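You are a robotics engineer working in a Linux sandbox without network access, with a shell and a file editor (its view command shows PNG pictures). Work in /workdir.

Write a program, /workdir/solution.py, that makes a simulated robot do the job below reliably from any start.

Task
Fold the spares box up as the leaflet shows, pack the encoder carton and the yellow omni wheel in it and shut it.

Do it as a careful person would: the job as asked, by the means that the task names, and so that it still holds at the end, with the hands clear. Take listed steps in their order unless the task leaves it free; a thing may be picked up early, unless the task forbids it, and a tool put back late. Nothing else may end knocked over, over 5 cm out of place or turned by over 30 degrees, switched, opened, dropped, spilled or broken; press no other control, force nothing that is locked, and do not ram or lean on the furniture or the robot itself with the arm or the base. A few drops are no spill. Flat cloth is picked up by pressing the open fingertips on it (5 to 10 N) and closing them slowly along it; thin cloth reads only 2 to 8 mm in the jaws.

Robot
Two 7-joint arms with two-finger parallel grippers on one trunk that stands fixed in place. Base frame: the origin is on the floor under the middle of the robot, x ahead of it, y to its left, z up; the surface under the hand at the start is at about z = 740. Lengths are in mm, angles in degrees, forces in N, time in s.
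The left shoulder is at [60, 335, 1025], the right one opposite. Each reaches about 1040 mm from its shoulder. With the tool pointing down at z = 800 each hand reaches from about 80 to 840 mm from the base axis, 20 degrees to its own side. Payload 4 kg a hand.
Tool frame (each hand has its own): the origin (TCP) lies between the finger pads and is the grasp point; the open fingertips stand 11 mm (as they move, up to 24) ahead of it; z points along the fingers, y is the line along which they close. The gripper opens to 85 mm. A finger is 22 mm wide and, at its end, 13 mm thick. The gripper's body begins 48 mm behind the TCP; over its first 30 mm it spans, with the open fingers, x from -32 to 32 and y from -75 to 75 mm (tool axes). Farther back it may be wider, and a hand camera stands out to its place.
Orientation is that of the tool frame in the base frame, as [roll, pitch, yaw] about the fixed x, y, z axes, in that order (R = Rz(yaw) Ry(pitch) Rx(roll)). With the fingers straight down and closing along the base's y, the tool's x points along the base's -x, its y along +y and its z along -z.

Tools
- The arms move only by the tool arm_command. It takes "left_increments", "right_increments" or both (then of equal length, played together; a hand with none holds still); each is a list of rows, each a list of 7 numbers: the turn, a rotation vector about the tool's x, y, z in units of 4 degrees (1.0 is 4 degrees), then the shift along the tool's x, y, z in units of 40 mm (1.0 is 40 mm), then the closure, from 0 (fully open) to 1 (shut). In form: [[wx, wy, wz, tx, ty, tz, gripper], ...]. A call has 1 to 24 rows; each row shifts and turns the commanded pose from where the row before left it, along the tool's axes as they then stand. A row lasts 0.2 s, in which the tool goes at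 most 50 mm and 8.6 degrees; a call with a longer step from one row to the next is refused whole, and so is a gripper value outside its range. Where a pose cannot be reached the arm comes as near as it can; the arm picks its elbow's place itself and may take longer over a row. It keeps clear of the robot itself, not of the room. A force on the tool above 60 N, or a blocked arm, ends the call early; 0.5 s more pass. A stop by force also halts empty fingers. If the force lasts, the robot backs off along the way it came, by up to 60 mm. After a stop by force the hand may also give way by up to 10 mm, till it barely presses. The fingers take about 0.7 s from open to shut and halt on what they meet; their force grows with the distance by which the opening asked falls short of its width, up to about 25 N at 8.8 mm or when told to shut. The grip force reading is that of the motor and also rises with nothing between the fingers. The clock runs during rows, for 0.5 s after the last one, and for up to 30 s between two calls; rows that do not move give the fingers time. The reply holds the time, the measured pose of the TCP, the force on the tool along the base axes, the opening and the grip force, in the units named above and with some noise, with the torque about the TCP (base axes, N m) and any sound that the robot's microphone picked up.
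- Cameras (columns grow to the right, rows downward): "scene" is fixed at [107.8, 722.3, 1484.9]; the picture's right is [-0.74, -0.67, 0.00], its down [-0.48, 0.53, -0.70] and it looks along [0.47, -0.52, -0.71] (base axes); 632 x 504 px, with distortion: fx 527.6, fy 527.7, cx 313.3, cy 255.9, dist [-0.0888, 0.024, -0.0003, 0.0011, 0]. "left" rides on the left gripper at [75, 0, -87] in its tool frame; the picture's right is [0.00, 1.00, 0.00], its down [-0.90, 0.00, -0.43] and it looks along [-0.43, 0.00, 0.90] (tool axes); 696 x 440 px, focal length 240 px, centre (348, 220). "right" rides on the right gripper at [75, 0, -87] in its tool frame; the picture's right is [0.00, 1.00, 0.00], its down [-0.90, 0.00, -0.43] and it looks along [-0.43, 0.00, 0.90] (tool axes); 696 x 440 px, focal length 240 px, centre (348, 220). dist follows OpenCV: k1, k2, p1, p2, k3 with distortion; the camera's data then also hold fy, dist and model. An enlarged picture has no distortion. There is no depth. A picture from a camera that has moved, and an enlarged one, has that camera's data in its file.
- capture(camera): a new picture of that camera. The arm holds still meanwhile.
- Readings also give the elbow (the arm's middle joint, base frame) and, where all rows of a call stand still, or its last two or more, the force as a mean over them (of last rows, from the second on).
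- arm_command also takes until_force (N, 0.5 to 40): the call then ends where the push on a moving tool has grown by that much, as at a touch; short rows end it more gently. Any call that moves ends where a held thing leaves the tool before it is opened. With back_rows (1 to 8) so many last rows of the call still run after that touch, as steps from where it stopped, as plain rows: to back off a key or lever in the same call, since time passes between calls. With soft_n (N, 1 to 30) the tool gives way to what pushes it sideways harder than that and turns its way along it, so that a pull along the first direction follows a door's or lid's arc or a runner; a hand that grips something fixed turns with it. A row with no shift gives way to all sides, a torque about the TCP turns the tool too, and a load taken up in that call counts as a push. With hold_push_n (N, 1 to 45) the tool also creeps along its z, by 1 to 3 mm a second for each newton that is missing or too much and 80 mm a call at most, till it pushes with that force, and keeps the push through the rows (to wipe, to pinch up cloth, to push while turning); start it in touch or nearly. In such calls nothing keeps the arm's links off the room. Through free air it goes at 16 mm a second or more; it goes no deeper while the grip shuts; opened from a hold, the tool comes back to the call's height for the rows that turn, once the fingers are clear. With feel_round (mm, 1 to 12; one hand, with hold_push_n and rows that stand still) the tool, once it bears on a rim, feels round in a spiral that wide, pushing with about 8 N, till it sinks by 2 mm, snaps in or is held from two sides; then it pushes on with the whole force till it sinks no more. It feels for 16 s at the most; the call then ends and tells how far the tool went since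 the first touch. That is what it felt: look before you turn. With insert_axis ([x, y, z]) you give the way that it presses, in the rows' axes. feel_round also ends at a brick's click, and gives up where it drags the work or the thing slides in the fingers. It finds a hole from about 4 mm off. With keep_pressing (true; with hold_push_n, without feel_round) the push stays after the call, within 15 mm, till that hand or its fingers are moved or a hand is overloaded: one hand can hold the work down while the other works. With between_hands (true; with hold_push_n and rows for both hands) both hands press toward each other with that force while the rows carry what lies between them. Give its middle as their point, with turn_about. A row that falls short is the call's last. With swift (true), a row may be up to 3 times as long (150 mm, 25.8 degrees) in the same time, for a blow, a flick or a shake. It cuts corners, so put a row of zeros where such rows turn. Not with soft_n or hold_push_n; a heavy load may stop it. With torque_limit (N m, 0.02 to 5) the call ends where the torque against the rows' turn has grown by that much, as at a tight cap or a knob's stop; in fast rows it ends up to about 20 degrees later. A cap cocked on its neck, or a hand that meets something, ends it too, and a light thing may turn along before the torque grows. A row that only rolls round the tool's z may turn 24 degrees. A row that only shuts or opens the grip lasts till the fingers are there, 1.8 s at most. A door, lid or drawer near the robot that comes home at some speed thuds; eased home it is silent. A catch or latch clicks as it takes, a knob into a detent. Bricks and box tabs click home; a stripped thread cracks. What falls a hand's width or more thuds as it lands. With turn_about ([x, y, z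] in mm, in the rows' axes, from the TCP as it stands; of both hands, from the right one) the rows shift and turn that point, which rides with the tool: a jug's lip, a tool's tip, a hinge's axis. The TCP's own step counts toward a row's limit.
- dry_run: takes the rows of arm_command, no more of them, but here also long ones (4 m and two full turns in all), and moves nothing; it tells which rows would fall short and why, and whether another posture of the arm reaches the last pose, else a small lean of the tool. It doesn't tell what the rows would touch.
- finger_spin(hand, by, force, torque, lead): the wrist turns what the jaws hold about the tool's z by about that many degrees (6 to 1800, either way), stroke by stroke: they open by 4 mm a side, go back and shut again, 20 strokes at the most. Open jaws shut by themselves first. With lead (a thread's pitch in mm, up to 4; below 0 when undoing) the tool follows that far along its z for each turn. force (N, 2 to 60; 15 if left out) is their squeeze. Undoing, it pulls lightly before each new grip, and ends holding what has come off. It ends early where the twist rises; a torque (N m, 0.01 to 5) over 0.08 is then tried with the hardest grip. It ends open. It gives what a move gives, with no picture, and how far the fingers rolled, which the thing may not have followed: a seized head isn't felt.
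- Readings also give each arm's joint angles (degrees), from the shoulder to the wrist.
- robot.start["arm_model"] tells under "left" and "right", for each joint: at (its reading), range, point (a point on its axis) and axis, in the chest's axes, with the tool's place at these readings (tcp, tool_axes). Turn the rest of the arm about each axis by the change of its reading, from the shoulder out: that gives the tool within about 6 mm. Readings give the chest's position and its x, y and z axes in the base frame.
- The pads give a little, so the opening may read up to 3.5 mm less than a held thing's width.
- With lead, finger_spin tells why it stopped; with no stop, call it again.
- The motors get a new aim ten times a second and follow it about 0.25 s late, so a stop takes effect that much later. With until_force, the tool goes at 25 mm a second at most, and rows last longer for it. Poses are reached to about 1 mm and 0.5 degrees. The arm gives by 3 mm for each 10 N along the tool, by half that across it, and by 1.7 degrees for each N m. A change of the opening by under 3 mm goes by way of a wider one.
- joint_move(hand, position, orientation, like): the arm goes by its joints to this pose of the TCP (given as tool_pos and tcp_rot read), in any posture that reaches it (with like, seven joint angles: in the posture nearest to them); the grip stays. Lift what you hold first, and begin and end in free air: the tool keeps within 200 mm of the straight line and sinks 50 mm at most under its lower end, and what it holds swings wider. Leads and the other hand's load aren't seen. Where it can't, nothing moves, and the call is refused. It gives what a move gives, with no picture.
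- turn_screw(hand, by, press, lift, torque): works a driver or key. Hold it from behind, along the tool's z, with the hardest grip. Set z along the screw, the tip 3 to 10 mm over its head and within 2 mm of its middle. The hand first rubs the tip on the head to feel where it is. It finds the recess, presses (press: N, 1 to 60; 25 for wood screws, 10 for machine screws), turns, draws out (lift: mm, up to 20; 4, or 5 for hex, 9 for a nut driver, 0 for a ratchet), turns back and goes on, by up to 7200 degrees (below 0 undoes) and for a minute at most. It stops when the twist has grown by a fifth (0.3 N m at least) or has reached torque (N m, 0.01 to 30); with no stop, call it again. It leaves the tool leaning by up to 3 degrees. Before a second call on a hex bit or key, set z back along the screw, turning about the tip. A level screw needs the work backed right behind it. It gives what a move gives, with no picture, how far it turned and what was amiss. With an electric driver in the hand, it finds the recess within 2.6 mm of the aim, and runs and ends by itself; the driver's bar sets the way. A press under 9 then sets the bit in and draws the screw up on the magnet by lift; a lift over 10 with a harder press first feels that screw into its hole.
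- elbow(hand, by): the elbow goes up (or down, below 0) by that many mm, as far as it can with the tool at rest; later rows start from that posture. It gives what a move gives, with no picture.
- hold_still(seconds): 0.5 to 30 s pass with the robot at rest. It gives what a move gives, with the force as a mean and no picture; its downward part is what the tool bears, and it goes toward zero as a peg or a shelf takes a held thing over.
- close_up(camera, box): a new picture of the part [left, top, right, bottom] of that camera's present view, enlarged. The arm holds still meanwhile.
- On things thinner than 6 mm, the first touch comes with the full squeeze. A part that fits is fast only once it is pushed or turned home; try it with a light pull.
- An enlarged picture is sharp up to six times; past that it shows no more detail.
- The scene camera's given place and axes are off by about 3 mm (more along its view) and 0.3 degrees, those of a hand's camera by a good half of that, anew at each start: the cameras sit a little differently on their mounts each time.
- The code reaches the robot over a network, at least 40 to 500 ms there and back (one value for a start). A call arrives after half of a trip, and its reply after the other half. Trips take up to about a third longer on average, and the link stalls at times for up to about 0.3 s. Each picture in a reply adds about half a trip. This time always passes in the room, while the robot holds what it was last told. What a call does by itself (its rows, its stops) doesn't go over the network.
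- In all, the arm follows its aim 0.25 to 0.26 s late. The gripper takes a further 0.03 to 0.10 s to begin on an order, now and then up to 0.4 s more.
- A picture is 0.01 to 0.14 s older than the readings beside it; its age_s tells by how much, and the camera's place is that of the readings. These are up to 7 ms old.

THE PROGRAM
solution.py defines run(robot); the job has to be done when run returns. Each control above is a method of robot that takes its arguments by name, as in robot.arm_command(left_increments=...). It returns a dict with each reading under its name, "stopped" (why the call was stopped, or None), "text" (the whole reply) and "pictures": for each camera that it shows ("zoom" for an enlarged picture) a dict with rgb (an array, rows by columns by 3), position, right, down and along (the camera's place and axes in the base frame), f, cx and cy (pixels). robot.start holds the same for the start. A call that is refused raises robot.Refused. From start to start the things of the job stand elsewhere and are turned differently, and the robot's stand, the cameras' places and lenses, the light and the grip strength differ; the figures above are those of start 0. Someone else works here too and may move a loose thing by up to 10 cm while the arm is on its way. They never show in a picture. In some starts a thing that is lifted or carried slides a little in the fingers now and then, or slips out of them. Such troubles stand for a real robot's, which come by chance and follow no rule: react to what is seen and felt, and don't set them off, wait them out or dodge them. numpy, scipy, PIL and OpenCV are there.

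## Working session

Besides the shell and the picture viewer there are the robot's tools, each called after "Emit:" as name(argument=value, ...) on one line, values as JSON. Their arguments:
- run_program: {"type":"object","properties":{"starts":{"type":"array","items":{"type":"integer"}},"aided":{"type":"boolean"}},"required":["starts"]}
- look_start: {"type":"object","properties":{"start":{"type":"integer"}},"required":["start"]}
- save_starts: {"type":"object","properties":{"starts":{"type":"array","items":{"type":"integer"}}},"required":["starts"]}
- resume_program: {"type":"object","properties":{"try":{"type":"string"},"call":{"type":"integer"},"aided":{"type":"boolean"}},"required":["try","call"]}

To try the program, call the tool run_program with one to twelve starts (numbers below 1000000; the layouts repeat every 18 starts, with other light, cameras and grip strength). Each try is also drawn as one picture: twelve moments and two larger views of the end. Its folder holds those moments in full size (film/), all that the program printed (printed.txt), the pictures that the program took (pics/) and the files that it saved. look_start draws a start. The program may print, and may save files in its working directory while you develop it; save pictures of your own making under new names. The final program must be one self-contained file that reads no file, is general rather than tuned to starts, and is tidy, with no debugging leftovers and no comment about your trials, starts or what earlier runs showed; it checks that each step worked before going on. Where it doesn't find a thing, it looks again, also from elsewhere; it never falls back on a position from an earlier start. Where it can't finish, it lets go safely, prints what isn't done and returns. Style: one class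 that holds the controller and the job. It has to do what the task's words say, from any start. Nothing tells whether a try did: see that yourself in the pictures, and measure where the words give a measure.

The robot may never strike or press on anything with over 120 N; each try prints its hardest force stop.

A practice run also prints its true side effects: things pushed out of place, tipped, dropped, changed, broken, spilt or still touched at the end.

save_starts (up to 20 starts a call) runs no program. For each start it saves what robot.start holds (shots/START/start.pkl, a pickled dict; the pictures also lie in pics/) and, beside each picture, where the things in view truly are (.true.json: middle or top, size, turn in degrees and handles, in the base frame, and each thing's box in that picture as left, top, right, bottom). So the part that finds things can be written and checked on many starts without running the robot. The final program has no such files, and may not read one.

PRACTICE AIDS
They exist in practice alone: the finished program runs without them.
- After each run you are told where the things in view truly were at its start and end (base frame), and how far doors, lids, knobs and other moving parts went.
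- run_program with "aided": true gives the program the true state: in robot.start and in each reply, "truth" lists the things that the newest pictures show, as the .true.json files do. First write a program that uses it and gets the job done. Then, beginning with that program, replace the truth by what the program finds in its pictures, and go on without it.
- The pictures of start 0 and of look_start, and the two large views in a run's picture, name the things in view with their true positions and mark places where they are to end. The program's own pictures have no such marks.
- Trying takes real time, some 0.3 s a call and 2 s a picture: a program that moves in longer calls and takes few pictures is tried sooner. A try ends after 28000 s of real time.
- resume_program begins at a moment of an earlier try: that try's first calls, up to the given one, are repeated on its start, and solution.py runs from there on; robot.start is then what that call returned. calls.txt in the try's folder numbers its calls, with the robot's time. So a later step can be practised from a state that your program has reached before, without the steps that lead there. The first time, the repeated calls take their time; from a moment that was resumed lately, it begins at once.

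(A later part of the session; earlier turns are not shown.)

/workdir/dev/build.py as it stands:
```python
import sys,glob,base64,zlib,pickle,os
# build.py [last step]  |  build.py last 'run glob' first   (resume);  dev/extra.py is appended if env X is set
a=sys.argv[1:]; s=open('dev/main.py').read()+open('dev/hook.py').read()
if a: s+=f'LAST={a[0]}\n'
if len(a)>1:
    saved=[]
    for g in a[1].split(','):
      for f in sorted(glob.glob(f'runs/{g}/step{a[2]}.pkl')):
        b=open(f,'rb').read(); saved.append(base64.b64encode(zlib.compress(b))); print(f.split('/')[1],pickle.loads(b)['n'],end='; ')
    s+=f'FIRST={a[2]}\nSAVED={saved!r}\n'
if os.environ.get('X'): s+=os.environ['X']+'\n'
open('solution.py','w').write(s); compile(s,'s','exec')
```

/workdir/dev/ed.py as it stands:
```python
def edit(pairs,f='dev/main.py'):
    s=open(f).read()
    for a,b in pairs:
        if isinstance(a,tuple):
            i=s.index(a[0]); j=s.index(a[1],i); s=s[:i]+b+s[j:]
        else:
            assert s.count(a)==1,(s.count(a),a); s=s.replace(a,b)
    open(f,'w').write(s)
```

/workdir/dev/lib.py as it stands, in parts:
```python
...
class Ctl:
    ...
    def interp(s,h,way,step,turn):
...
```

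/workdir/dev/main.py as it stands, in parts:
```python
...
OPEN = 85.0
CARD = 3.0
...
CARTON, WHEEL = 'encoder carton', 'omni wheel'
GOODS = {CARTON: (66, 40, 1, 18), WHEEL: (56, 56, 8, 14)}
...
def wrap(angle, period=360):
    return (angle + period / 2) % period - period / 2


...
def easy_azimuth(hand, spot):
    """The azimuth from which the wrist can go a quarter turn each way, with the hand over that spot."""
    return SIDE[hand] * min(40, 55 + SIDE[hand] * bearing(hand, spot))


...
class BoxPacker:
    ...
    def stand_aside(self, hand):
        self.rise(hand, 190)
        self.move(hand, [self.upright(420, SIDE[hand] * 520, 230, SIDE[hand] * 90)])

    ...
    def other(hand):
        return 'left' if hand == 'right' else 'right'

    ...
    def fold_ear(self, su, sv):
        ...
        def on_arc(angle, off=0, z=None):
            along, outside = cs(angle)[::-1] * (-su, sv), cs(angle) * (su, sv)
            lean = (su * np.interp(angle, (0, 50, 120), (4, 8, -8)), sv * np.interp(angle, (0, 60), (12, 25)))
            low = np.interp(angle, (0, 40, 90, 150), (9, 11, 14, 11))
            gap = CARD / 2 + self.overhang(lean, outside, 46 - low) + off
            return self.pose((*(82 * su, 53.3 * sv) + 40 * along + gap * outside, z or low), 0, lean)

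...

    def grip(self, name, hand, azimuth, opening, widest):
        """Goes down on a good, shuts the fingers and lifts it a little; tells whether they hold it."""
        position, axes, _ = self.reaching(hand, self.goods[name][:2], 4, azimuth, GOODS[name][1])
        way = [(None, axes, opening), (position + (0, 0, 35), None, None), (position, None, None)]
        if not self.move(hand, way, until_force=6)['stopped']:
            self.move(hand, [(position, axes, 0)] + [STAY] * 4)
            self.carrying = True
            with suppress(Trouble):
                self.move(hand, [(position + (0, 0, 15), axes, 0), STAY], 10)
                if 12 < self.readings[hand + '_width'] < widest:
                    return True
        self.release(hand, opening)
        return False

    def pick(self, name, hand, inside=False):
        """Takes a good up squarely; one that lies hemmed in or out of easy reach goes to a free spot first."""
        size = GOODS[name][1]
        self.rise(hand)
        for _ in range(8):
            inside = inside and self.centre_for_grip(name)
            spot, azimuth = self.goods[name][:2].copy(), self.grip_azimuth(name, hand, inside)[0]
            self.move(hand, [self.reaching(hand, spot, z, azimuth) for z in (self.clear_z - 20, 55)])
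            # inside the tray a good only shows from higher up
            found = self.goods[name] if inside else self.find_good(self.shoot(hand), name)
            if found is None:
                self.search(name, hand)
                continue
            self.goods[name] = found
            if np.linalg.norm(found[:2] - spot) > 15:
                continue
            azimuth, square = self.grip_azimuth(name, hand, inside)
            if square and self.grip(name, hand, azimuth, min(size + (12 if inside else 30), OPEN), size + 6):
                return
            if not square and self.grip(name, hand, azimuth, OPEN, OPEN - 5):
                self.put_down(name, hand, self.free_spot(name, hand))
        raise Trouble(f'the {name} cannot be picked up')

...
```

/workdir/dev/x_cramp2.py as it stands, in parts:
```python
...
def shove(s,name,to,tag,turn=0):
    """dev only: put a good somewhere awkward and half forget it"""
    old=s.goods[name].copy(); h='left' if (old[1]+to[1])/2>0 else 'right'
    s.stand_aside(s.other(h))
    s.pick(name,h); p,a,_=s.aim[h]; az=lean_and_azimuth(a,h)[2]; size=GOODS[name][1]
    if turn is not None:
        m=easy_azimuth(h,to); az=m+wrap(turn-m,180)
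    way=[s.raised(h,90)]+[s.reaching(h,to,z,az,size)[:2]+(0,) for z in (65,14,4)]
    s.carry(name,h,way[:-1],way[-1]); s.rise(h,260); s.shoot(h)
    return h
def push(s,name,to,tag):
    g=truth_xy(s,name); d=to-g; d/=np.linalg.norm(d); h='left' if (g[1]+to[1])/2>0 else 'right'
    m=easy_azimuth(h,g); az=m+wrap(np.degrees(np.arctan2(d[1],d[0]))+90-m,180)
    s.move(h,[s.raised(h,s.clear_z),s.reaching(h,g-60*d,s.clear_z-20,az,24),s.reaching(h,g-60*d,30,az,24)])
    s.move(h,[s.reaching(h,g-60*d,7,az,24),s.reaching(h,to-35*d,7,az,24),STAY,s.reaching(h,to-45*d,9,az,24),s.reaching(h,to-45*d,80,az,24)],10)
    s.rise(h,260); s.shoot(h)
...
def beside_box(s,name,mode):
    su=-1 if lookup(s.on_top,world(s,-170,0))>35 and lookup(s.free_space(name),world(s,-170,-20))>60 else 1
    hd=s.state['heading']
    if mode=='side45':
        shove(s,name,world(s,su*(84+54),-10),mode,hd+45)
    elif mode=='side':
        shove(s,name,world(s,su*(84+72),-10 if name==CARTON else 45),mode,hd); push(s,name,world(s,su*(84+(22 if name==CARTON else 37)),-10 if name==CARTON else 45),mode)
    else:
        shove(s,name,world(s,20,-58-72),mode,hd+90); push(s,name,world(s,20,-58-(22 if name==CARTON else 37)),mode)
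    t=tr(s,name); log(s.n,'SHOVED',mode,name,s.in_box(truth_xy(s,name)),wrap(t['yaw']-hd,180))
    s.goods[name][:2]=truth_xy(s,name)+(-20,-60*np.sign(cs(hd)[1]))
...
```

```bash
cd /workdir && cp dev/main_076.py solution.py; for r in runs/081_*; do echo "## $r"; grep -E "leaf|step|cal" $r/log.txt | cut -c1-100 | awk '{k=$4 $5 $6 $7; if (k!=p || $1!="leaf") print prev "\n" $0; p=k; prev=$0}' | uniq | head -60; done
```

```text
## runs/081_start12

== step 0 lay_out from call 0
  leaf 13 drag ([751.0, -66.0], -105.0, True)
  leaf 20 drag ([751.0, -66.0], -105.0, True)
  leaf 38 drag ([751.0, -66.0], -105.0, False)
  leaf 52 calibrate ([751.0, -66.0], -105.0, False)
54 106s cal [461.8  -4.4  89.7] err [ 0.8  0.6 -0.3]
== step 1 fold_sides from call 54
  leaf 59 break_crease ([751.0, -66.0], -105.0, False)
  leaf 99 look ([751.0, -66.0], -105.0, False)
== step 2 fold_ears from call 100
  leaf 106 fold_ear ([751.0, -66.0], -105.0, False)
## runs/081_start75

== step 0 lay_out from call 0
  leaf 13 drag ([713.0, 240.0], -85.0, False)
  leaf 56 calibrate ([713.0, 240.0], -85.0, False)
58 97s cal [439.5  87.4 270.2] err [ 1.5 -1.6  0.2]
== step 1 fold_sides from call 58
  leaf 63 break_crease ([713.0, 240.0], -85.0, False)
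  leaf 103 look ([713.0, 240.0], -85.0, False)
== step 2 fold_ears from call 104
TROUBLE moved leaflet 50 110 [713.0, 240.0, 873.0] [722.0, 240.0, 873.0]
  leaf 111 fold_ear ([722.0, 240.0], -85.0, True)
  leaf 113 fold_ear ([722.0, 240.0], -85.0, False)
```

```bash
cd /workdir && awk '$1>=50 && $1<=111' runs/081_start75/forces.txt | cut -c1-90 | grep -v press; ls runs/081_start75/pics | grep png | tr '\n' ' '
```

```text
51 93.2 mb l [1.7 0.1 0. ] r [ 0.3  0.7 -0.4] 85.1 85.1
55 97.0 mb l [ 0.8 -0.7 -0.5] r [ 0.4  0.2 -0.7] 85.1 85.1
59 101.8 mb r [ 0.  -0.1  0.4] 44.5 hold 0
60 103.4 mb r [-3.   2.6 20. ] 45.3 hold 20
61 104.6 mb r [-4.7  4.  27.7] 46.3 hold 28
62 106.7 mb l [0.2 0.2 0.3] 85.1 hold 27
64 110.9 mb l [-8.2 -2.5  2. ] 85.8 hold 25
66 112.7 mb l [-1.  -0.1 -0.7] 85.1 hold 25
69 114.6 mb l [-0.9  0.1 -0.1] 45.4 hold 25
71 116.6 mb l [-5.4 -1.7  0.7] 45.9 hold 24
73 122.2 mb l [-6.8 -3.1 11.5] 30.4 hold 25
74 125.9 mb l [-4.1 -2.5  7.1] 30.4 hold 25
76 128.5 mb l [-0.3 -0.8 -0.7] 29.9 hold 24
78 130.1 mb l [ 0.4  0.9 -0.8] 85.1 hold 26
81 132.4 mb r [ 2.  -1.2  4.6] 44.6 hold 5
82 133.5 mb r [ 0.1  0.1 -0.5] 44.6 hold -0
83 134.7 mb r [ 0.3 -0.4  0.5] 44.6 hold 0
84 136.3 mb r [-2.9  3.2 21.2] 45.3 hold 22
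85 137.6 mb r [-4.3  6.2 29.6] 45.9 hold 30
86 139.5 mb l [-0.2  0.6 -0.3] 85.1 hold 30
88 143.7 mb l [ 8.8 -2.9  3.1] 85.7 hold 29
90 145.5 mb l [-0.2 -0.3  0. ] 84.8 hold 29
93 147.4 mb l [-0.5 -0.4  0.1] 44.8 hold 30
95 149.4 mb l [ 1.6 -0.6 -1.7] 45.1 hold 29
97 155.1 mb l [ 4.  -3.9 11.5] 30.7 hold 30
98 158.7 mb l [ 3.6 -3.7 10.3] 30.7 hold 29
100 161.3 mb l [-0.4 -0.6  0. ] 29.8 hold 29
102 163.8 mb l [-1.  -0.5 -1.1] 85.3 hold 30
105 166.8 mb r [ 0.1 -0.4  2.2] 44.3 hold 2
106 167.9 mb r [ 0.2 -0.2 -0.5] 44.3 hold -0
107 169.2 mb r [ 0.1  0.4 -0.2] 44.3 hold -0
108 170.6 mb r [-2.2  1.3  9.3] 44.8 hold 9
109 171.8 mb r [-3.2  1.6 14.9] 44.8 hold 16
110 176.2 mb l [-0.1 -0.1  0.4] 0.3 hold 15
000_left.png 000_right.png 000_scene.png 008_left.png 009_right.png 011_left.png 012_right.png 016_scene.png 017_right.png 024_scene.png 027_right.png 031_scene.png 032_right.png 039_scene.png 042_right.png 046_right.png 060_right.png 063_scene.png 064_left.png 065_right.png 067_scene.png 068_left.png 069_right.png 075_scene.png 077_scene.png 079_scene.png 080_left.png 082_scene.png 084_scene.png 088_scene.png 090_scene.png 092_scene.png 093_left.png 101_scene.png 103_scene.png 105_scene.png 106_left.png 108_scene.png 110_scene.png 114_scene.png 116_scene.png 118_scene.png 119_left.png 127_scene.png 129_scene.png 131_scene.png 133_scene.png 134_left.png 136_scene.png 138_scene.png 140_scene.png 142_scene.png 143_left.png 149_scene.png 151_scene.png 153_scene.png 155_scene.png 156_right.png 158_scene.png 160_scene.png 162_scene.png 164_scene.png 165_right.png 
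```

```bash
cd /workdir && python3 - <<'E'
import cv2,numpy as np
d='runs/081_start75/pics/'
a=[cv2.imread(d+f) for f in ('011_left.png','008_left.png')]
b=[cv2.resize(cv2.imread(d+f),(696,555)) for f in ('127_scene.png','129_scene.png')]
cv2.imwrite('/tmp/m.png',np.vstack([np.hstack(a),np.hstack(b)]))
E
```

```text
(no output)
```

View /tmp/m.png

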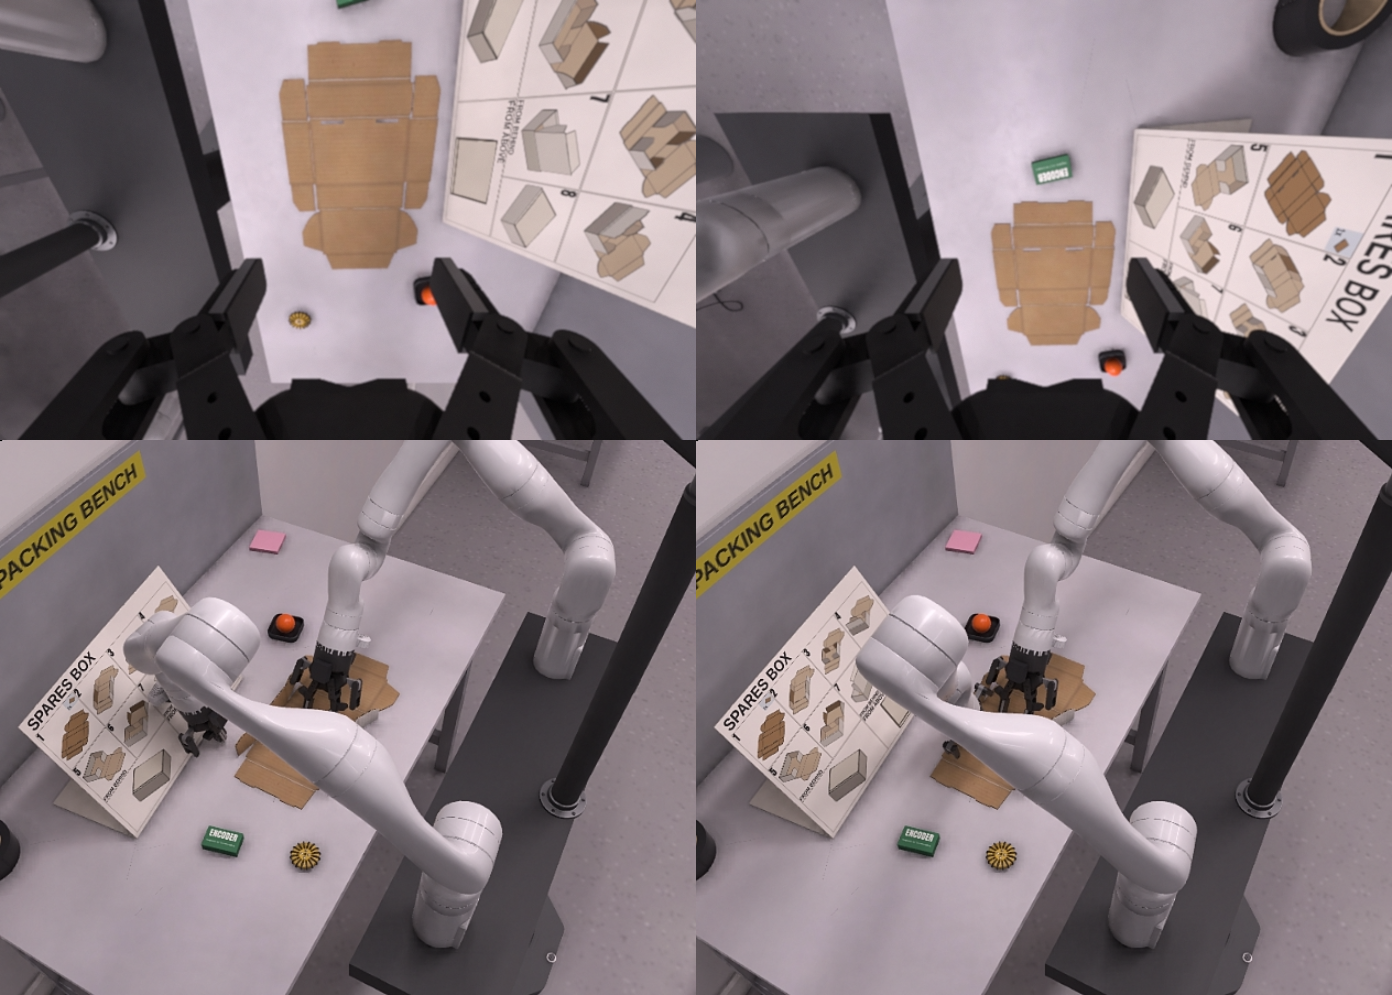

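```bash
cd /workdir && python3 - <<'E'
import cv2,numpy as np,glob
for r,box in (('081_start75',(10,240,70,300)),):
    fs=sorted(glob.glob(f'runs/{r}/pics/*scene.png')); ref=None
    for f in fs[5:]:
        g=cv2.imread(f,0)[box[1]:box[3],box[0]:box[2]].astype(np.float32)
        if ref is None: ref=g
        s,q=cv2.phaseCorrelate(ref,g); print(f[-13:-10],np.round(s,1),end='; ')
E
grep -n "" runs/081_start75/calls.txt | sed -n 104,114p
```

```text
063 [0. 0.]; 067 [0. 0.]; 075 [-0.  0.]; 077 [0. 0.]; 079 [-0.  0.]; 082 [-0.  0.]; 084 [-0.  0.]; 088 [0. 0.]; 090 [-0. -0.]; 092 [-0. -0.]; 101 [0. 0.]; 103 [-0.  0.]; 105 [0. 0.]; 108 [-0. -0.]; 110 [ 0. -0.]; 114 [-0.  0.]; 116 [-0. -0.]; 118 [ 0. -0.]; 127 [-3.  -1.2]; 129 [-3.  -1.2]; 131 [-3.  -1.2]; 133 [-3.  -1.1]; 136 [-3.  -1.2]; 138 [-3.  -1.2]; 140 [-3.  -1.2]; 142 [-3.  -1.2]; 149 [-3.  -1.2]; 151 [-3.  -1.2]; 153 [-3.  -1.2]; 155 [-3.  -1.2]; 158 [-3.  -1.2]; 160 [-3.  -1.2]; 162 [-3.  -1.2]; 164 [-3.  -1.2]; 104:104 164.1 s capture
105:105 166.8 s arm_command
106:106 167.9 s arm_command
107:107 169.2 s arm_command
108:108 170.6 s arm_command
109:109 171.8 s arm_command
110:110 176.2 s arm_command
111:111 176.3 s capture
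112:112 182.0 s arm_command
113:113 182.1 s capture
114:114 184.2 s arm_command
```

```bash
cd /workdir && for f in runs/07[2-5]*/forces.txt; do grep -A1 -E " pick [lr] .* (5[0-4]|6[6-9])\.[0-9]( |$)" $f | grep -v '^--' | awk -v f=$(basename $(dirname $f)) '{print f,$0}' | cut -c1-80; done | grep -B1 -A1 -E " (5[1-4]|6[7-8])\.[0-9]( |$)" | head -50; grep -h -A1 " grip " runs/080_start4/forces.txt | cut -c1-60 | head -20
```

```text
072_start69 215 490.8 pick l [-0.3 -2.   5. ] 52.8
072_start69 216 492.8 pick l [ 1.3 -1.1  8.4] 39.7
072_start69 248 551.2 pick l [0.1 0.3 0. ] 68.5
072_start69 249 553.3 pick l [-0.4 -0.5  2.6] 55.7
072_start69 262 573.5 pick l [-0.2  0.2 -0.5] 68.3
072_start69 263 575.9 pick l [-0.4  0.   4. ] 56.0
072_start69 280 606.2 pick l [1.3 0.5 0.5] 68.3
072_start69 281 608.2 pick l [-1.2  0.8  2.6] 54.8
072_start69 282 609.6 pick l [ 1.3  0.6 -0.7] 54.8
072_start69 283 611.7 carry l [-0.4  0.5 -0.3] 54.8
072_start72 307 632.3 pick r [-0.8 -0.1  3.6] 52.4
072_start72 308 634.4 pick r [ 0.8 -1.   7.2] 39.7
072_start72 344 701.6 pick r [0.3 0.6 0.4] 68.1
072_start72 345 703.3 pick r [-0.3  0.9  3.5] 55.4
072_start72 362 732.6 pick r [-0.3  0.   0.2] 67.8
072_start72 363 734.8 pick r [-1.1  0.5  5.4] 56.0
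072_start72 376 753.1 pick r [0.2 0.4 0.8] 68.5
072_start72 377 754.7 release r [-0.1  0.3  0.2] 85.3
072_start72 383 763.2 pick r [ 0.9 -1.1  2.1] 68.4
072_start72 384 764.7 release r [0.  0.2 0.4] 85.1
072_start72 390 774.0 pick r [ 0.3  0.8 -1.5] 68.4
072_start72 391 775.5 release r [ 0.  -0.3 -0.4] 85.3
072_start72 397 790.5 pick r [ 0.3  0.7 -0.1] 68.3
072_start72 398 792.4 pick r [-0.1  0.2  0.3] 55.5
072_start75 220 449.4 pick l [ 0.2 -0.   0.5] 52.7
072_start75 221 451.4 pick l [ 1.  -0.6  2.5] 39.1
072_start75 257 511.8 pick l [1.3 0.9 1.5] 68.0
072_start75 258 513.8 pick l [-1.6  0.9  6.3] 54.9
072_start75 259 515.0 pick l [ 0.4 -0.2  0.7] 54.9
072_start75 260 516.5 _carry l [0.6 0.1 0.1] 54.9
072_start75 275 541.5 pick l [-0.2  0.3  0.3] 68.0
072_start75 276 543.6 pick l [-0.1 -1.1  3.9] 55.1
072_start75 293 570.4 pick l [ 0.4 -0.   0. ] 68.5
072_start75 294 572.5 pick l [-0.8 -0.2  2.7] 55.3
072_start79 249 515.3 pick r [ 0.2 -0.6  2.2] 52.3
072_start79 250 517.2 pick r [-0.   0.4  5.8] 39.6
072_start79 282 571.9 pick r [-0.4 -0.2 -0.3] 68.3
072_start79 283 573.7 pick r [-0.2 -0.1  2.2] 55.7
072_start79 296 591.7 pick r [-1.  -0.   1.7] 68.5
072_start79 297 593.1 release r [-0.4 -0.1  0.2] 85.3
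072_start79 303 603.9 pick r [0.9 0.2 0.4] 68.5
072_start79 304 605.7 pick r [-0.4 -0.6  3.5] 55.7
072_start79 317 623.9 pick r [-0.3 -0.2  0. ] 67.9
072_start79 318 625.8 pick r [-0.5  1.   4.9] 55.3
--
073_start75 217 448.6 pick l [ 0.1  0.3 -0.3] 39.0
074_start75 284 571.4 pick l [ 0.  -1.   1.7] 68.4
074_start75 285 572.6 release l [ 0.7 -0.4  1.7] 68.4
074_start75 302 596.0 pick l [-0.4 -0.4  2.8] 68.4
074_start75 303 597.2 release l [1.  0.2 2.4] 68.4
14 38.8 grip r [-0.2 -0.5  0.7] 85.4
15 40.8 grip r [-0.1 -0.4  2.6] 56.1
16 42.0 grip r [0.  0.2 0.2] 56.1
17 44.0 carry r [-1.9  0.9 -1. ] 56.1
--
37 76.7 grip l [ 0.4 -0.8 -1. ] 70.4
38 78.7 grip l [0.3 0.1 0.6] 39.2
39 79.9 grip l [-0.3  0.4  0.5] 39.2
40 85.1 carry l [0.  0.7 0. ] 39.2
--
216 438.9 grip r [ 0.8  0.5 -0.3] 69.6
217 440.9 grip r [ 0.  -0.1  0.1] 39.6
218 442.0 grip r [ 0.7  0.2 -1.2] 39.6
219 446.6 carry r [ 0.9  0.3 -0.3] 39.6
--
231 461.3 grip r [-0.9 -0.2  0.8] 70.4
232 463.6 grip r [0.2 0.1 0.2] 39.1
233 464.8 grip r [-0.3  0.7  0. ] 39.1
234 467.6 carry r [-0.2 -0.5  0.2] 39.1
--
```

```bash
cd /workdir && cat > /tmp/e.py <<'E'
import sys; sys.path.insert(0,'dev')
from ed import edit
edit([
("""            lean = (su * np.interp(angle, (0, 50, 120), (4, 8, -8)), sv * np.interp(angle, (0, 60), (12, 25)))
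""", """            # off the far ears the hand leans back, so that its camera stays clear of what stands behind the box
            lean = (su * np.interp(angle, (0, 50, 120), (4, 8, -8)) - off / 3 * (su > 0),
                    sv * np.interp(angle, (0, 60), (12, 25)))
"""),
("def grip(self, name, hand, azimuth, opening, widest):", "def grip(self, name, hand, azimuth, opening, widest, z=0):"),
("Goes down on a good, shuts the fingers and lifts it a little; tells whether they hold it.",
 "Grips a good that lies z over the table and lifts it a little; tells whether the fingers hold it."),
("self.goods[name][:2], 4, azimuth, GOODS[name][1])", "self.goods[name][:2], z + 4, azimuth, GOODS[name][1])"),
("""            if square and self.grip(name, hand, azimuth, min(size + (12 if inside else 30), OPEN), size + 6):
""", """            opening, z = (size + 12, CARD) if inside else (min(size + 30, OPEN), 0)
            if square and self.grip(name, hand, azimuth, opening, size + 6, z):
"""),
])
s=open('dev/x_cramp2.py').read()
s=s.replace("    m=easy_azimuth(h,g); az=m+wrap(np.degrees(np.arctan2(d[1],d[0]))+90","    s.stand_aside(s.other(h))\n    m=easy_azimuth(h,g); az=m+wrap(np.degrees(np.arctan2(d[1],d[0]))+90")
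s=s.replace("(22 if name==CARTON else 37)","(30 if name==CARTON else 41)")
open('dev/x_cramp2.py','w').write(s)
E
python3 /tmp/e.py && awk 'length>120' dev/main.py; X="$(cat dev/x_cramp2.py)" python3 dev/build.py
```

```text
(no output)
```

Emit:
run_program(starts=[75,10,12,15], aided=true)

```text
start 75: the program ran to its end; ended at 576 s after 289 calls; force stops 0; side effects: none; picture: runs/082_start75/film.png
truly, at the start (base frame, mm): spares box middle [471.0, 153.0, 741.0], turned -178.0 degrees; encoder carton middle [464.0, 374.0, 749.0], turned -167.0 degrees; spares box inside top [471.0, 152.0, 743.0], turned -178.0 degrees; yellow omni wheel middle [336.0, -239.0, 748.0], turned 156.0 degrees; spares box right lid wing middle [381.0, -7.0, 741.0], turned to 0.0 degrees (shut 90.0, open 0.0); spares box inner wall middle [468.0, 287.0, 741.0], turned to 0.0 degrees (shut 90.0, open 0.0); spares box wall top middle [468.0, 260.0, 741.0], turned to -0.0 degrees (shut 90.0, open 0.0); leaflet middle [713.0, 240.0, 873.0], turned -85.0 degrees; spares box right back ear middle [368.0, 71.0, 741.0], turned to 0.0 degrees (shut 90.0, open 0.0); spares box front wall middle [469.0, 234.0, 741.0], turned to -0.0 degrees (shut 90.0, open 0.0); spares box lid middle [475.0, -2.0, 741.0], turned to -0.0 degrees (shut 90.0, open 0.0); spares box left front ear middle [574.0, 238.0, 741.0], turned to -0.0 degrees (shut 90.0, open 0.0); spares box lid flap middle [477.0, -72.0, 741.0], turned to 0.0 degrees (shut 90.0, open 0.0); spares box back wall middle [473.0, 73.0, 741.0], turned to -0.0 degrees (shut 90.0, open 0.0); spares box right side middle [366.0, 150.0, 741.0], turned to -0.0 degrees (shut 90.0, open 0.0); spares box right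 front ear middle [364.0, 233.0, 741.0], turned to -0.0 degrees (shut 90.0, open 0.0)
truly, at the end (base frame, mm): spares box wall top middle [447.0, 138.0, 789.0], turned to 81.5 degrees (shut 90.0, open 0.0); leaflet middle [713.0, 240.0, 873.0], turned -85.0 degrees; spares box front wall middle [447.0, 142.0, 765.0], turned to 89.4 degrees (shut 90.0, open 0.0); spares box inner wall middle [447.0, 134.0, 766.0], turned to 97.6 degrees (shut 90.0, open 0.0); spares box lid flap middle [447.0, 130.0, 768.0], turned to 86.4 degrees (shut 90.0, open 0.0)
truly, parts that move: spares box right lid wing turns from 90 (shut) to 0 (open) degrees: 0 at the start, 0 to 166.1 on the way, 96.3 at the end; spares box inner wall turns from 90 (shut) to 0 (open) degrees: 0 at the start, 0 to 110.1 on the way, 97.6 at the end; spares box wall top turns from 90 (shut) to 0 (open) degrees: -0 at the start, -0 to 104.6 on the way, 81.5 at the end; spares box right back ear turns from 90 (shut) to 0 (open) degrees: 0 at the start, -50.5 to 157.6 on the way, 89.4 at the end; spares box front wall turns from 90 (shut) to 0 (open) degrees: -0 at the start, -0.1 to 90.6 on the way, 89.4 at the end; spares box lid turns from 90 (shut) to 0 (open) degrees: -0 at the start, -0.2 to 93.2 on the way, 93.1 at the end; spares box left front ear turns from 90 (shut) to 0 (open) degrees: -0 at the start, -27.9 to 157.1 on the way, 89.6 at the end; spares box lid flap turns from 90 (shut) to 0 (open) degrees: 0 at the start, 0 to 113.8 on the way, 86.4 at the end
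The box is folded, packed and shut.

start 10: the program ran to its end; ended at 622 s after 304 calls; force stops 0; side effects: none; picture: runs/082_start10/film.png
truly, at the start (base frame, mm): spares box middle [478.0, 19.0, 741.0], turned -165.0 degrees; encoder carton middle [619.0, 439.0, 749.0], turned 108.0 degrees; spares box inside top [478.0, 17.0, 743.0], turned -165.0 degrees; yellow omni wheel middle [452.0, -339.0, 748.0], turned -55.0 degrees; spares box lid flap middle [535.0, -200.0, 741.0], turned to 0.0 degrees (shut 90.0, open 0.0); spares box lid middle [517.0, -132.0, 741.0], turned to -0.0 degrees (shut 90.0, open 0.0); spares box right lid wing middle [427.0, -158.0, 741.0], turned to 0.0 degrees (shut 90.0, open 0.0); spares box inner wall middle [444.0, 148.0, 741.0], turned to 0.0 degrees (shut 90.0, open 0.0); spares box left lid wing middle [608.0, -111.0, 741.0], turned to 0.0 degrees (shut 90.0, open 0.0); spares box wall top middle [451.0, 122.0, 741.0], turned to -0.0 degrees (shut 90.0, open 0.0); spares box back wall middle [498.0, -59.0, 741.0], turned to -0.0 degrees (shut 90.0, open 0.0); orange ball middle [630.0, -300.0, 765.0], turned 102.0 degrees; spares box left front ear middle [559.0, 125.0, 741.0], turned to -0.0 degrees (shut 90.0, open 0.0); spares box front wall middle [458.0, 96.0, 741.0], turned to -0.0 degrees (shut 90.0, open 0.0); spares box right back ear middle [396.0, -85.0, 741.0], turned to 0.0 degrees (shut 90.0, open 0.0); ball dish middle [630.0, -300.0, 749.0], turned -81.0 degrees
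truly, at the end (base frame, mm): orange ball middle [630.0, -300.0, 765.0], turned 102.0 degrees; ball dish middle [630.0, -300.0, 749.0], turned -81.0 degrees
truly, parts that move: spares box lid flap turns from 90 (shut) to 0 (open) degrees: 0 at the start, 0 to 103.1 on the way, 86.5 at the end; spares box lid turns from 90 (shut) to 0 (open) degrees: -0 at the start, -0.2 to 93.1 on the way, 93.1 at the end; spares box right lid wing turns from 90 (shut) to 0 (open) degrees: 0 at the start, 0 to 166.4 on the way, 96.2 at the end; spares box inner wall turns from 90 (shut) to 0 (open) degrees: 0 at the start, 0 to 109.6 on the way, 96.4 at the end; spares box left lid wing turns from 90 (shut) to 0 (open) degrees: 0 at the start, 0 to 166.1 on the way, 91.4 at the end; spares box wall top turns from 90 (shut) to 0 (open) degrees: -0 at the start, -0 to 102.3 on the way, 82.7 at the end; spares box back wall turns from 90 (shut) to 0 (open) degrees: -0 at the start, -0.2 to 90.5 on the way, 87.3 at the end; spares box left front ear turns from 90 (shut) to 0 (open) degrees: -0 at the start, -27.7 to 156 on the way, 89.6 at the end
The box is folded, packed and shut.

start 12: the program ran to its end; ended at 611 s after 302 calls; force stops 0; side effects: none; picture: runs/082_start12/film.png
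truly, at the start (base frame, mm): spares box middle [390.0, -86.0, 741.0], turned -3.0 degrees; encoder carton middle [376.0, 287.0, 749.0], turned 90.0 degrees; spares box inside top [390.0, -84.0, 743.0], turned -3.0 degrees; yellow omni wheel middle [382.0, -317.0, 748.0], turned 135.0 degrees; orange ball middle [497.0, -328.0, 765.0], turned 92.0 degrees; spares box right lid wing middle [492.0, 67.0, 741.0], turned to 0.0 degrees (shut 90.0, open 0.0); spares box right front ear middle [491.0, -173.0, 741.0], turned to -0.0 degrees (shut 90.0, open 0.0); spares box right back ear middle [499.0, -11.0, 741.0], turned to 0.0 degrees (shut 90.0, open 0.0); ball dish middle [497.0, -328.0, 749.0], turned -91.0 degrees; spares box inner wall middle [383.0, -219.0, 741.0], turned to 0.0 degrees (shut 90.0, open 0.0); spares box wall top middle [384.0, -193.0, 741.0], turned to -0.0 degrees (shut 90.0, open 0.0); spares box lid middle [398.0, 69.0, 741.0], turned to -0.0 degrees (shut 90.0, open 0.0); spares box front wall middle [386.0, -166.0, 741.0], turned to -0.0 degrees (shut 90.0, open 0.0); spares box lid flap middle [401.0, 140.0, 741.0], turned to 0.0 degrees (shut 90.0, open 0.0); spares box right side middle [495.0, -91.0, 741.0], turned to -0.0 degrees (shut 90.0, open 0.0); spares box back wall middle [394.0, -5.0, 741.0], turned to -0.0 degrees (shut 90.0, open 0.0)
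truly, at the end (base frame, mm): spares box middle [465.0, -31.0, 741.0], turned -2.0 degrees; encoder carton middle [515.0, -31.0, 752.0], turned 88.0 degrees; spares box inside top [465.0, -29.0, 743.0], turned -2.0 degrees; yellow omni wheel middle [440.0, -36.0, 751.0], turned 177.0 degrees; orange ball middle [497.0, -328.0, 765.0], turned 92.0 degrees; ball dish middle [497.0, -328.0, 749.0], turned -91.0 degrees
truly, parts that move: spares box right lid wing turns from 90 (shut) to 0 (open) degrees: 0 at the start, 0 to 171 on the way, 93.7 at the end; spares box right front ear turns from 90 (shut) to 0 (open) degrees: -0 at the start, -27.6 to 155.8 on the way, 89.6 at the end; spares box right back ear turns from 90 (shut) to 0 (open) degrees: 0 at the start, -27.6 to 154.1 on the way, 89.4 at the end; spares box inner wall turns from 90 (shut) to 0 (open) degrees: 0 at the start, 0 to 110 on the way, 96.9 at the end; spares box wall top turns from 90 (shut) to 0 (open) degrees: -0 at the start, -0 to 103.1 on the way, 82.3 at the end; spares box lid turns from 90 (shut) to 0 (open) degrees: -0 at the start, -0.2 to 93.2 on the way, 93.2 at the end; spares box front wall turns from 90 (shut) to 0 (open) degrees: -0 at the start, -0.1 to 90.4 on the way, 89.4 at the end; spares box lid flap turns from 90 (shut) to 0 (open) degrees: 0 at the start, 0 to 109 on the way, 86.2 at the end
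The box is folded, packed and shut.

start 15: the program ran to its end; ended at 662 s after 308 calls; force stops 0; side effects: none; picture: runs/082_start15/film.png
truly, at the start (base frame, mm): spares box middle [464.0, -99.0, 741.0], turned 180.0 degrees; encoder carton middle [416.0, 211.0, 749.0], turned 123.0 degrees; spares box inside top [464.0, -101.0, 743.0], turned 180.0 degrees; yellow omni wheel middle [292.0, -497.0, 748.0], turned 161.0 degrees; spares box left front ear middle [569.0, -17.0, 741.0], turned to -0.0 degrees (shut 90.0, open 0.0); spares box inner wall middle [464.0, 34.0, 741.0], turned to 0.0 degrees (shut 90.0, open 0.0); spares box wall top middle [464.0, 8.0, 741.0], turned to -0.0 degrees (shut 90.0, open 0.0); spares box front wall middle [464.0, -19.0, 741.0], turned to -0.0 degrees (shut 90.0, open 0.0); spares box left side middle [569.0, -99.0, 741.0], turned to -0.0 degrees (shut 90.0, open 0.0); leaflet middle [787.0, -97.0, 873.0], turned -88.0 degrees; spares box right front ear middle [359.0, -17.0, 741.0], turned to -0.0 degrees (shut 90.0, open 0.0); spares box left back ear middle [569.0, -179.0, 741.0], turned to 0.0 degrees (shut 90.0, open 0.0); spares box right side middle [359.0, -99.0, 741.0], turned to -0.0 degrees (shut 90.0, open 0.0); spares box back wall middle [464.0, -179.0, 741.0], turned to -0.0 degrees (shut 90.0, open 0.0); orange ball middle [456.0, -405.0, 765.0], turned 106.0 degrees; spares box right back ear middle [359.0, -179.0, 741.0], turned to 0.0 degrees (shut 90.0, open 0.0)
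truly, at the end (base frame, mm): orange ball middle [456.0, -405.0, 765.0], turned 106.0 degrees; ball dish middle [456.0, -405.0, 749.0], turned -77.0 degrees
truly, parts that move: spares box left front ear turns from 90 (shut) to 0 (open) degrees: -0 at the start, -26.3 to 156.4 on the way, 89.6 at the end; spares box inner wall turns from 90 (shut) to 0 (open) degrees: 0 at the start, 0 to 110.1 on the way, 97 at the end; spares box wall top turns from 90 (shut) to 0 (open) degrees: -0 at the start, -0 to 99.8 on the way, 82 at the end; spares box front wall turns from 90 (shut) to 0 (open) degrees: -0 at the start, -0.1 to 90.5 on the way, 89.4 at the end; spares box left side turns from 90 (shut) to 0 (open) degrees: -0 at the start, -0 to 145.6 on the way, 89.5 at the end; spares box right front ear turns from 90 (shut) to 0 (open) degrees: -0 at the start, -55.2 to 157.4 on the way, 89.6 at the end; spares box left back ear turns from 90 (shut) to 0 (open) degrees: 0 at the start, -26.3 to 157.5 on the way, 89.4 at the end; spares box right side turns from 90 (shut) to 0 (open) degrees: -0 at the start, -0 to 153.6 on the way, 89.8 at the end
The box is folded, packed and shut.
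```

```bash
cd /workdir && cp dev/main_076.py solution.py; for r in runs/082_*; do echo "## $r"; grep -E "MODES|SHOVED|PUT|RETRY|TROUBLE|skip|reach|shut|!!| E\+[-+]=" $r/log.txt | grep -v "changed by as much" | cut -c1-170; done
```

```text
## runs/082_start10
31 PUT omni wheel right [ 451.1 -340.1  144.6] -> [425. 260.] w 55.5 [ -0.  -0. -90.] dropped False
69 148s look 0.03 [502.3  -2.  269.3] err [-0.7 -1.   0.3] S+=86/85 E+-=-12/-11 E++=-13/-11
79 168s look 0.03 [502.8  -2.9 269.2] err [-0.2 -1.9  0.2] E+-=83/85
94 202s look 0.02 [503.3  -2.1 269.2] err [-0.7 -0.1  0.2] E++=88/85
   !! 129 279.5 ['heard: click, click']
MODES ('side', 'side')
211 SHOVED side encoder carton [105.3  -9.1] 2.0387139895240125
224 PUT encoder carton left [612.1   8.2  92.8] -> [665.  10.] w 64.9 [-0.  -0.   2.8] dropped False
260 SHOVED side omni wheel [107.7  41.3] 36.64819015882358
== step 8 shut_box from call 275
299 shut True 91 {'back': 87.3, 'lid': 93.1, 'flap': 86.5}
## runs/082_start12
30 PUT encoder carton left [375.1 288.3  89.6] -> [ 315. -240.] w 39.7 [-0.  -0.  89.6] dropped False
68 146s look 0.04 [460.2 -30.   89.4] err [0.2 1.  0.4] S+=86/85 E+-=-12/-11 E++=-13/-11
77 164s look 0.05 [460.9 -28.6  89.5] err [ 0.9  1.4 -0.5] E+-=83/85
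91 196s look 0.03 [460.9 -29.6  89.5] err [ 0.9  0.4 -0.5] E++=86/84
   !! 126 274.4 ['heard: click, click']
MODES ('front', 'side')
207 SHOVED front encoder carton [ 20.4 -79.9] 87.83328841466624
220 PUT encoder carton right [ 481.8 -109.8  175.7] -> [ 480. -165.] w 64.6 [ -0.   -0.  -94.3] dropped False
257 SHOVED side omni wheel [-110.3   46.8] 0.7895723729206452
== step 8 shut_box from call 272
297 shut True 91 {'back': 87.4, 'lid': 93.2, 'flap': 86.2}
## runs/082_start15
32 PUT omni wheel right [ 293.5 -500.7   51.2] -> [315. 165.] w 55.9 [ -0.  -0. -90.] dropped False
70 151s look 0.04 [474.5 -43.1 267.2] err [ 1.5 -1.1  0.2] S+=86/85 E+-=-12/-11 E++=-12/-11
80 172s look 0.04 [474.1 -44.  267.3] err [ 1.1 -2.   0.3] E+-=83/86
94 207s look 0.03 [474.2 -43.1 267.1] err [ 1.2 -1.1  0.1] E++=88/86
RETRY crease_front () 1
   !! 130 292.1 ['heard: click, click']
MODES ('front', 'side')
212 SHOVED front encoder carton [ 19.6 -78.2] 89.07458610474896
225 PUT encoder carton left [503.   31.7 177.6] -> [510.  90.] w 64.9 [-0.  -0.  87.6] dropped False
263 SHOVED side omni wheel [-110.1   46.3] 78.72048569113707
== step 8 shut_box from call 278
303 shut True 92 {'back': 87.5, 'lid': 94.4, 'flap': 85.2}
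## runs/082_start75
34 PUT omni wheel right [ 336.5 -242.8   48.1] -> [325. 325.] w 56.0 [ -0.  -0. -90.] dropped False
72 142s look 0.05 [441.4  88.9 268.1] err [ 0.4 -1.1  0.1] S+=87/86 E+-=-13/-12 E++=-14/-12
82 164s look 0.04 [441.3  87.9 268.1] err [ 0.3 -2.1  0.1] E+-=83/86
96 199s look 0.03 [441.7  89.  268.1] err [ 0.7 -1.   0.1] E++=87/85
   !! 129 277.2 ['heard: click, click']
MODES ('side45', 'front')
206 SHOVED side45 encoder carton [-138.4  -11.4] 44.25362455691163
245 SHOVED front omni wheel [ 21.4 -82.6] -9.651560628420157
== step 8 shut_box from call 260
284 shut True 91 {'back': 87.4, 'lid': 93.1, 'flap': 86.4}
```

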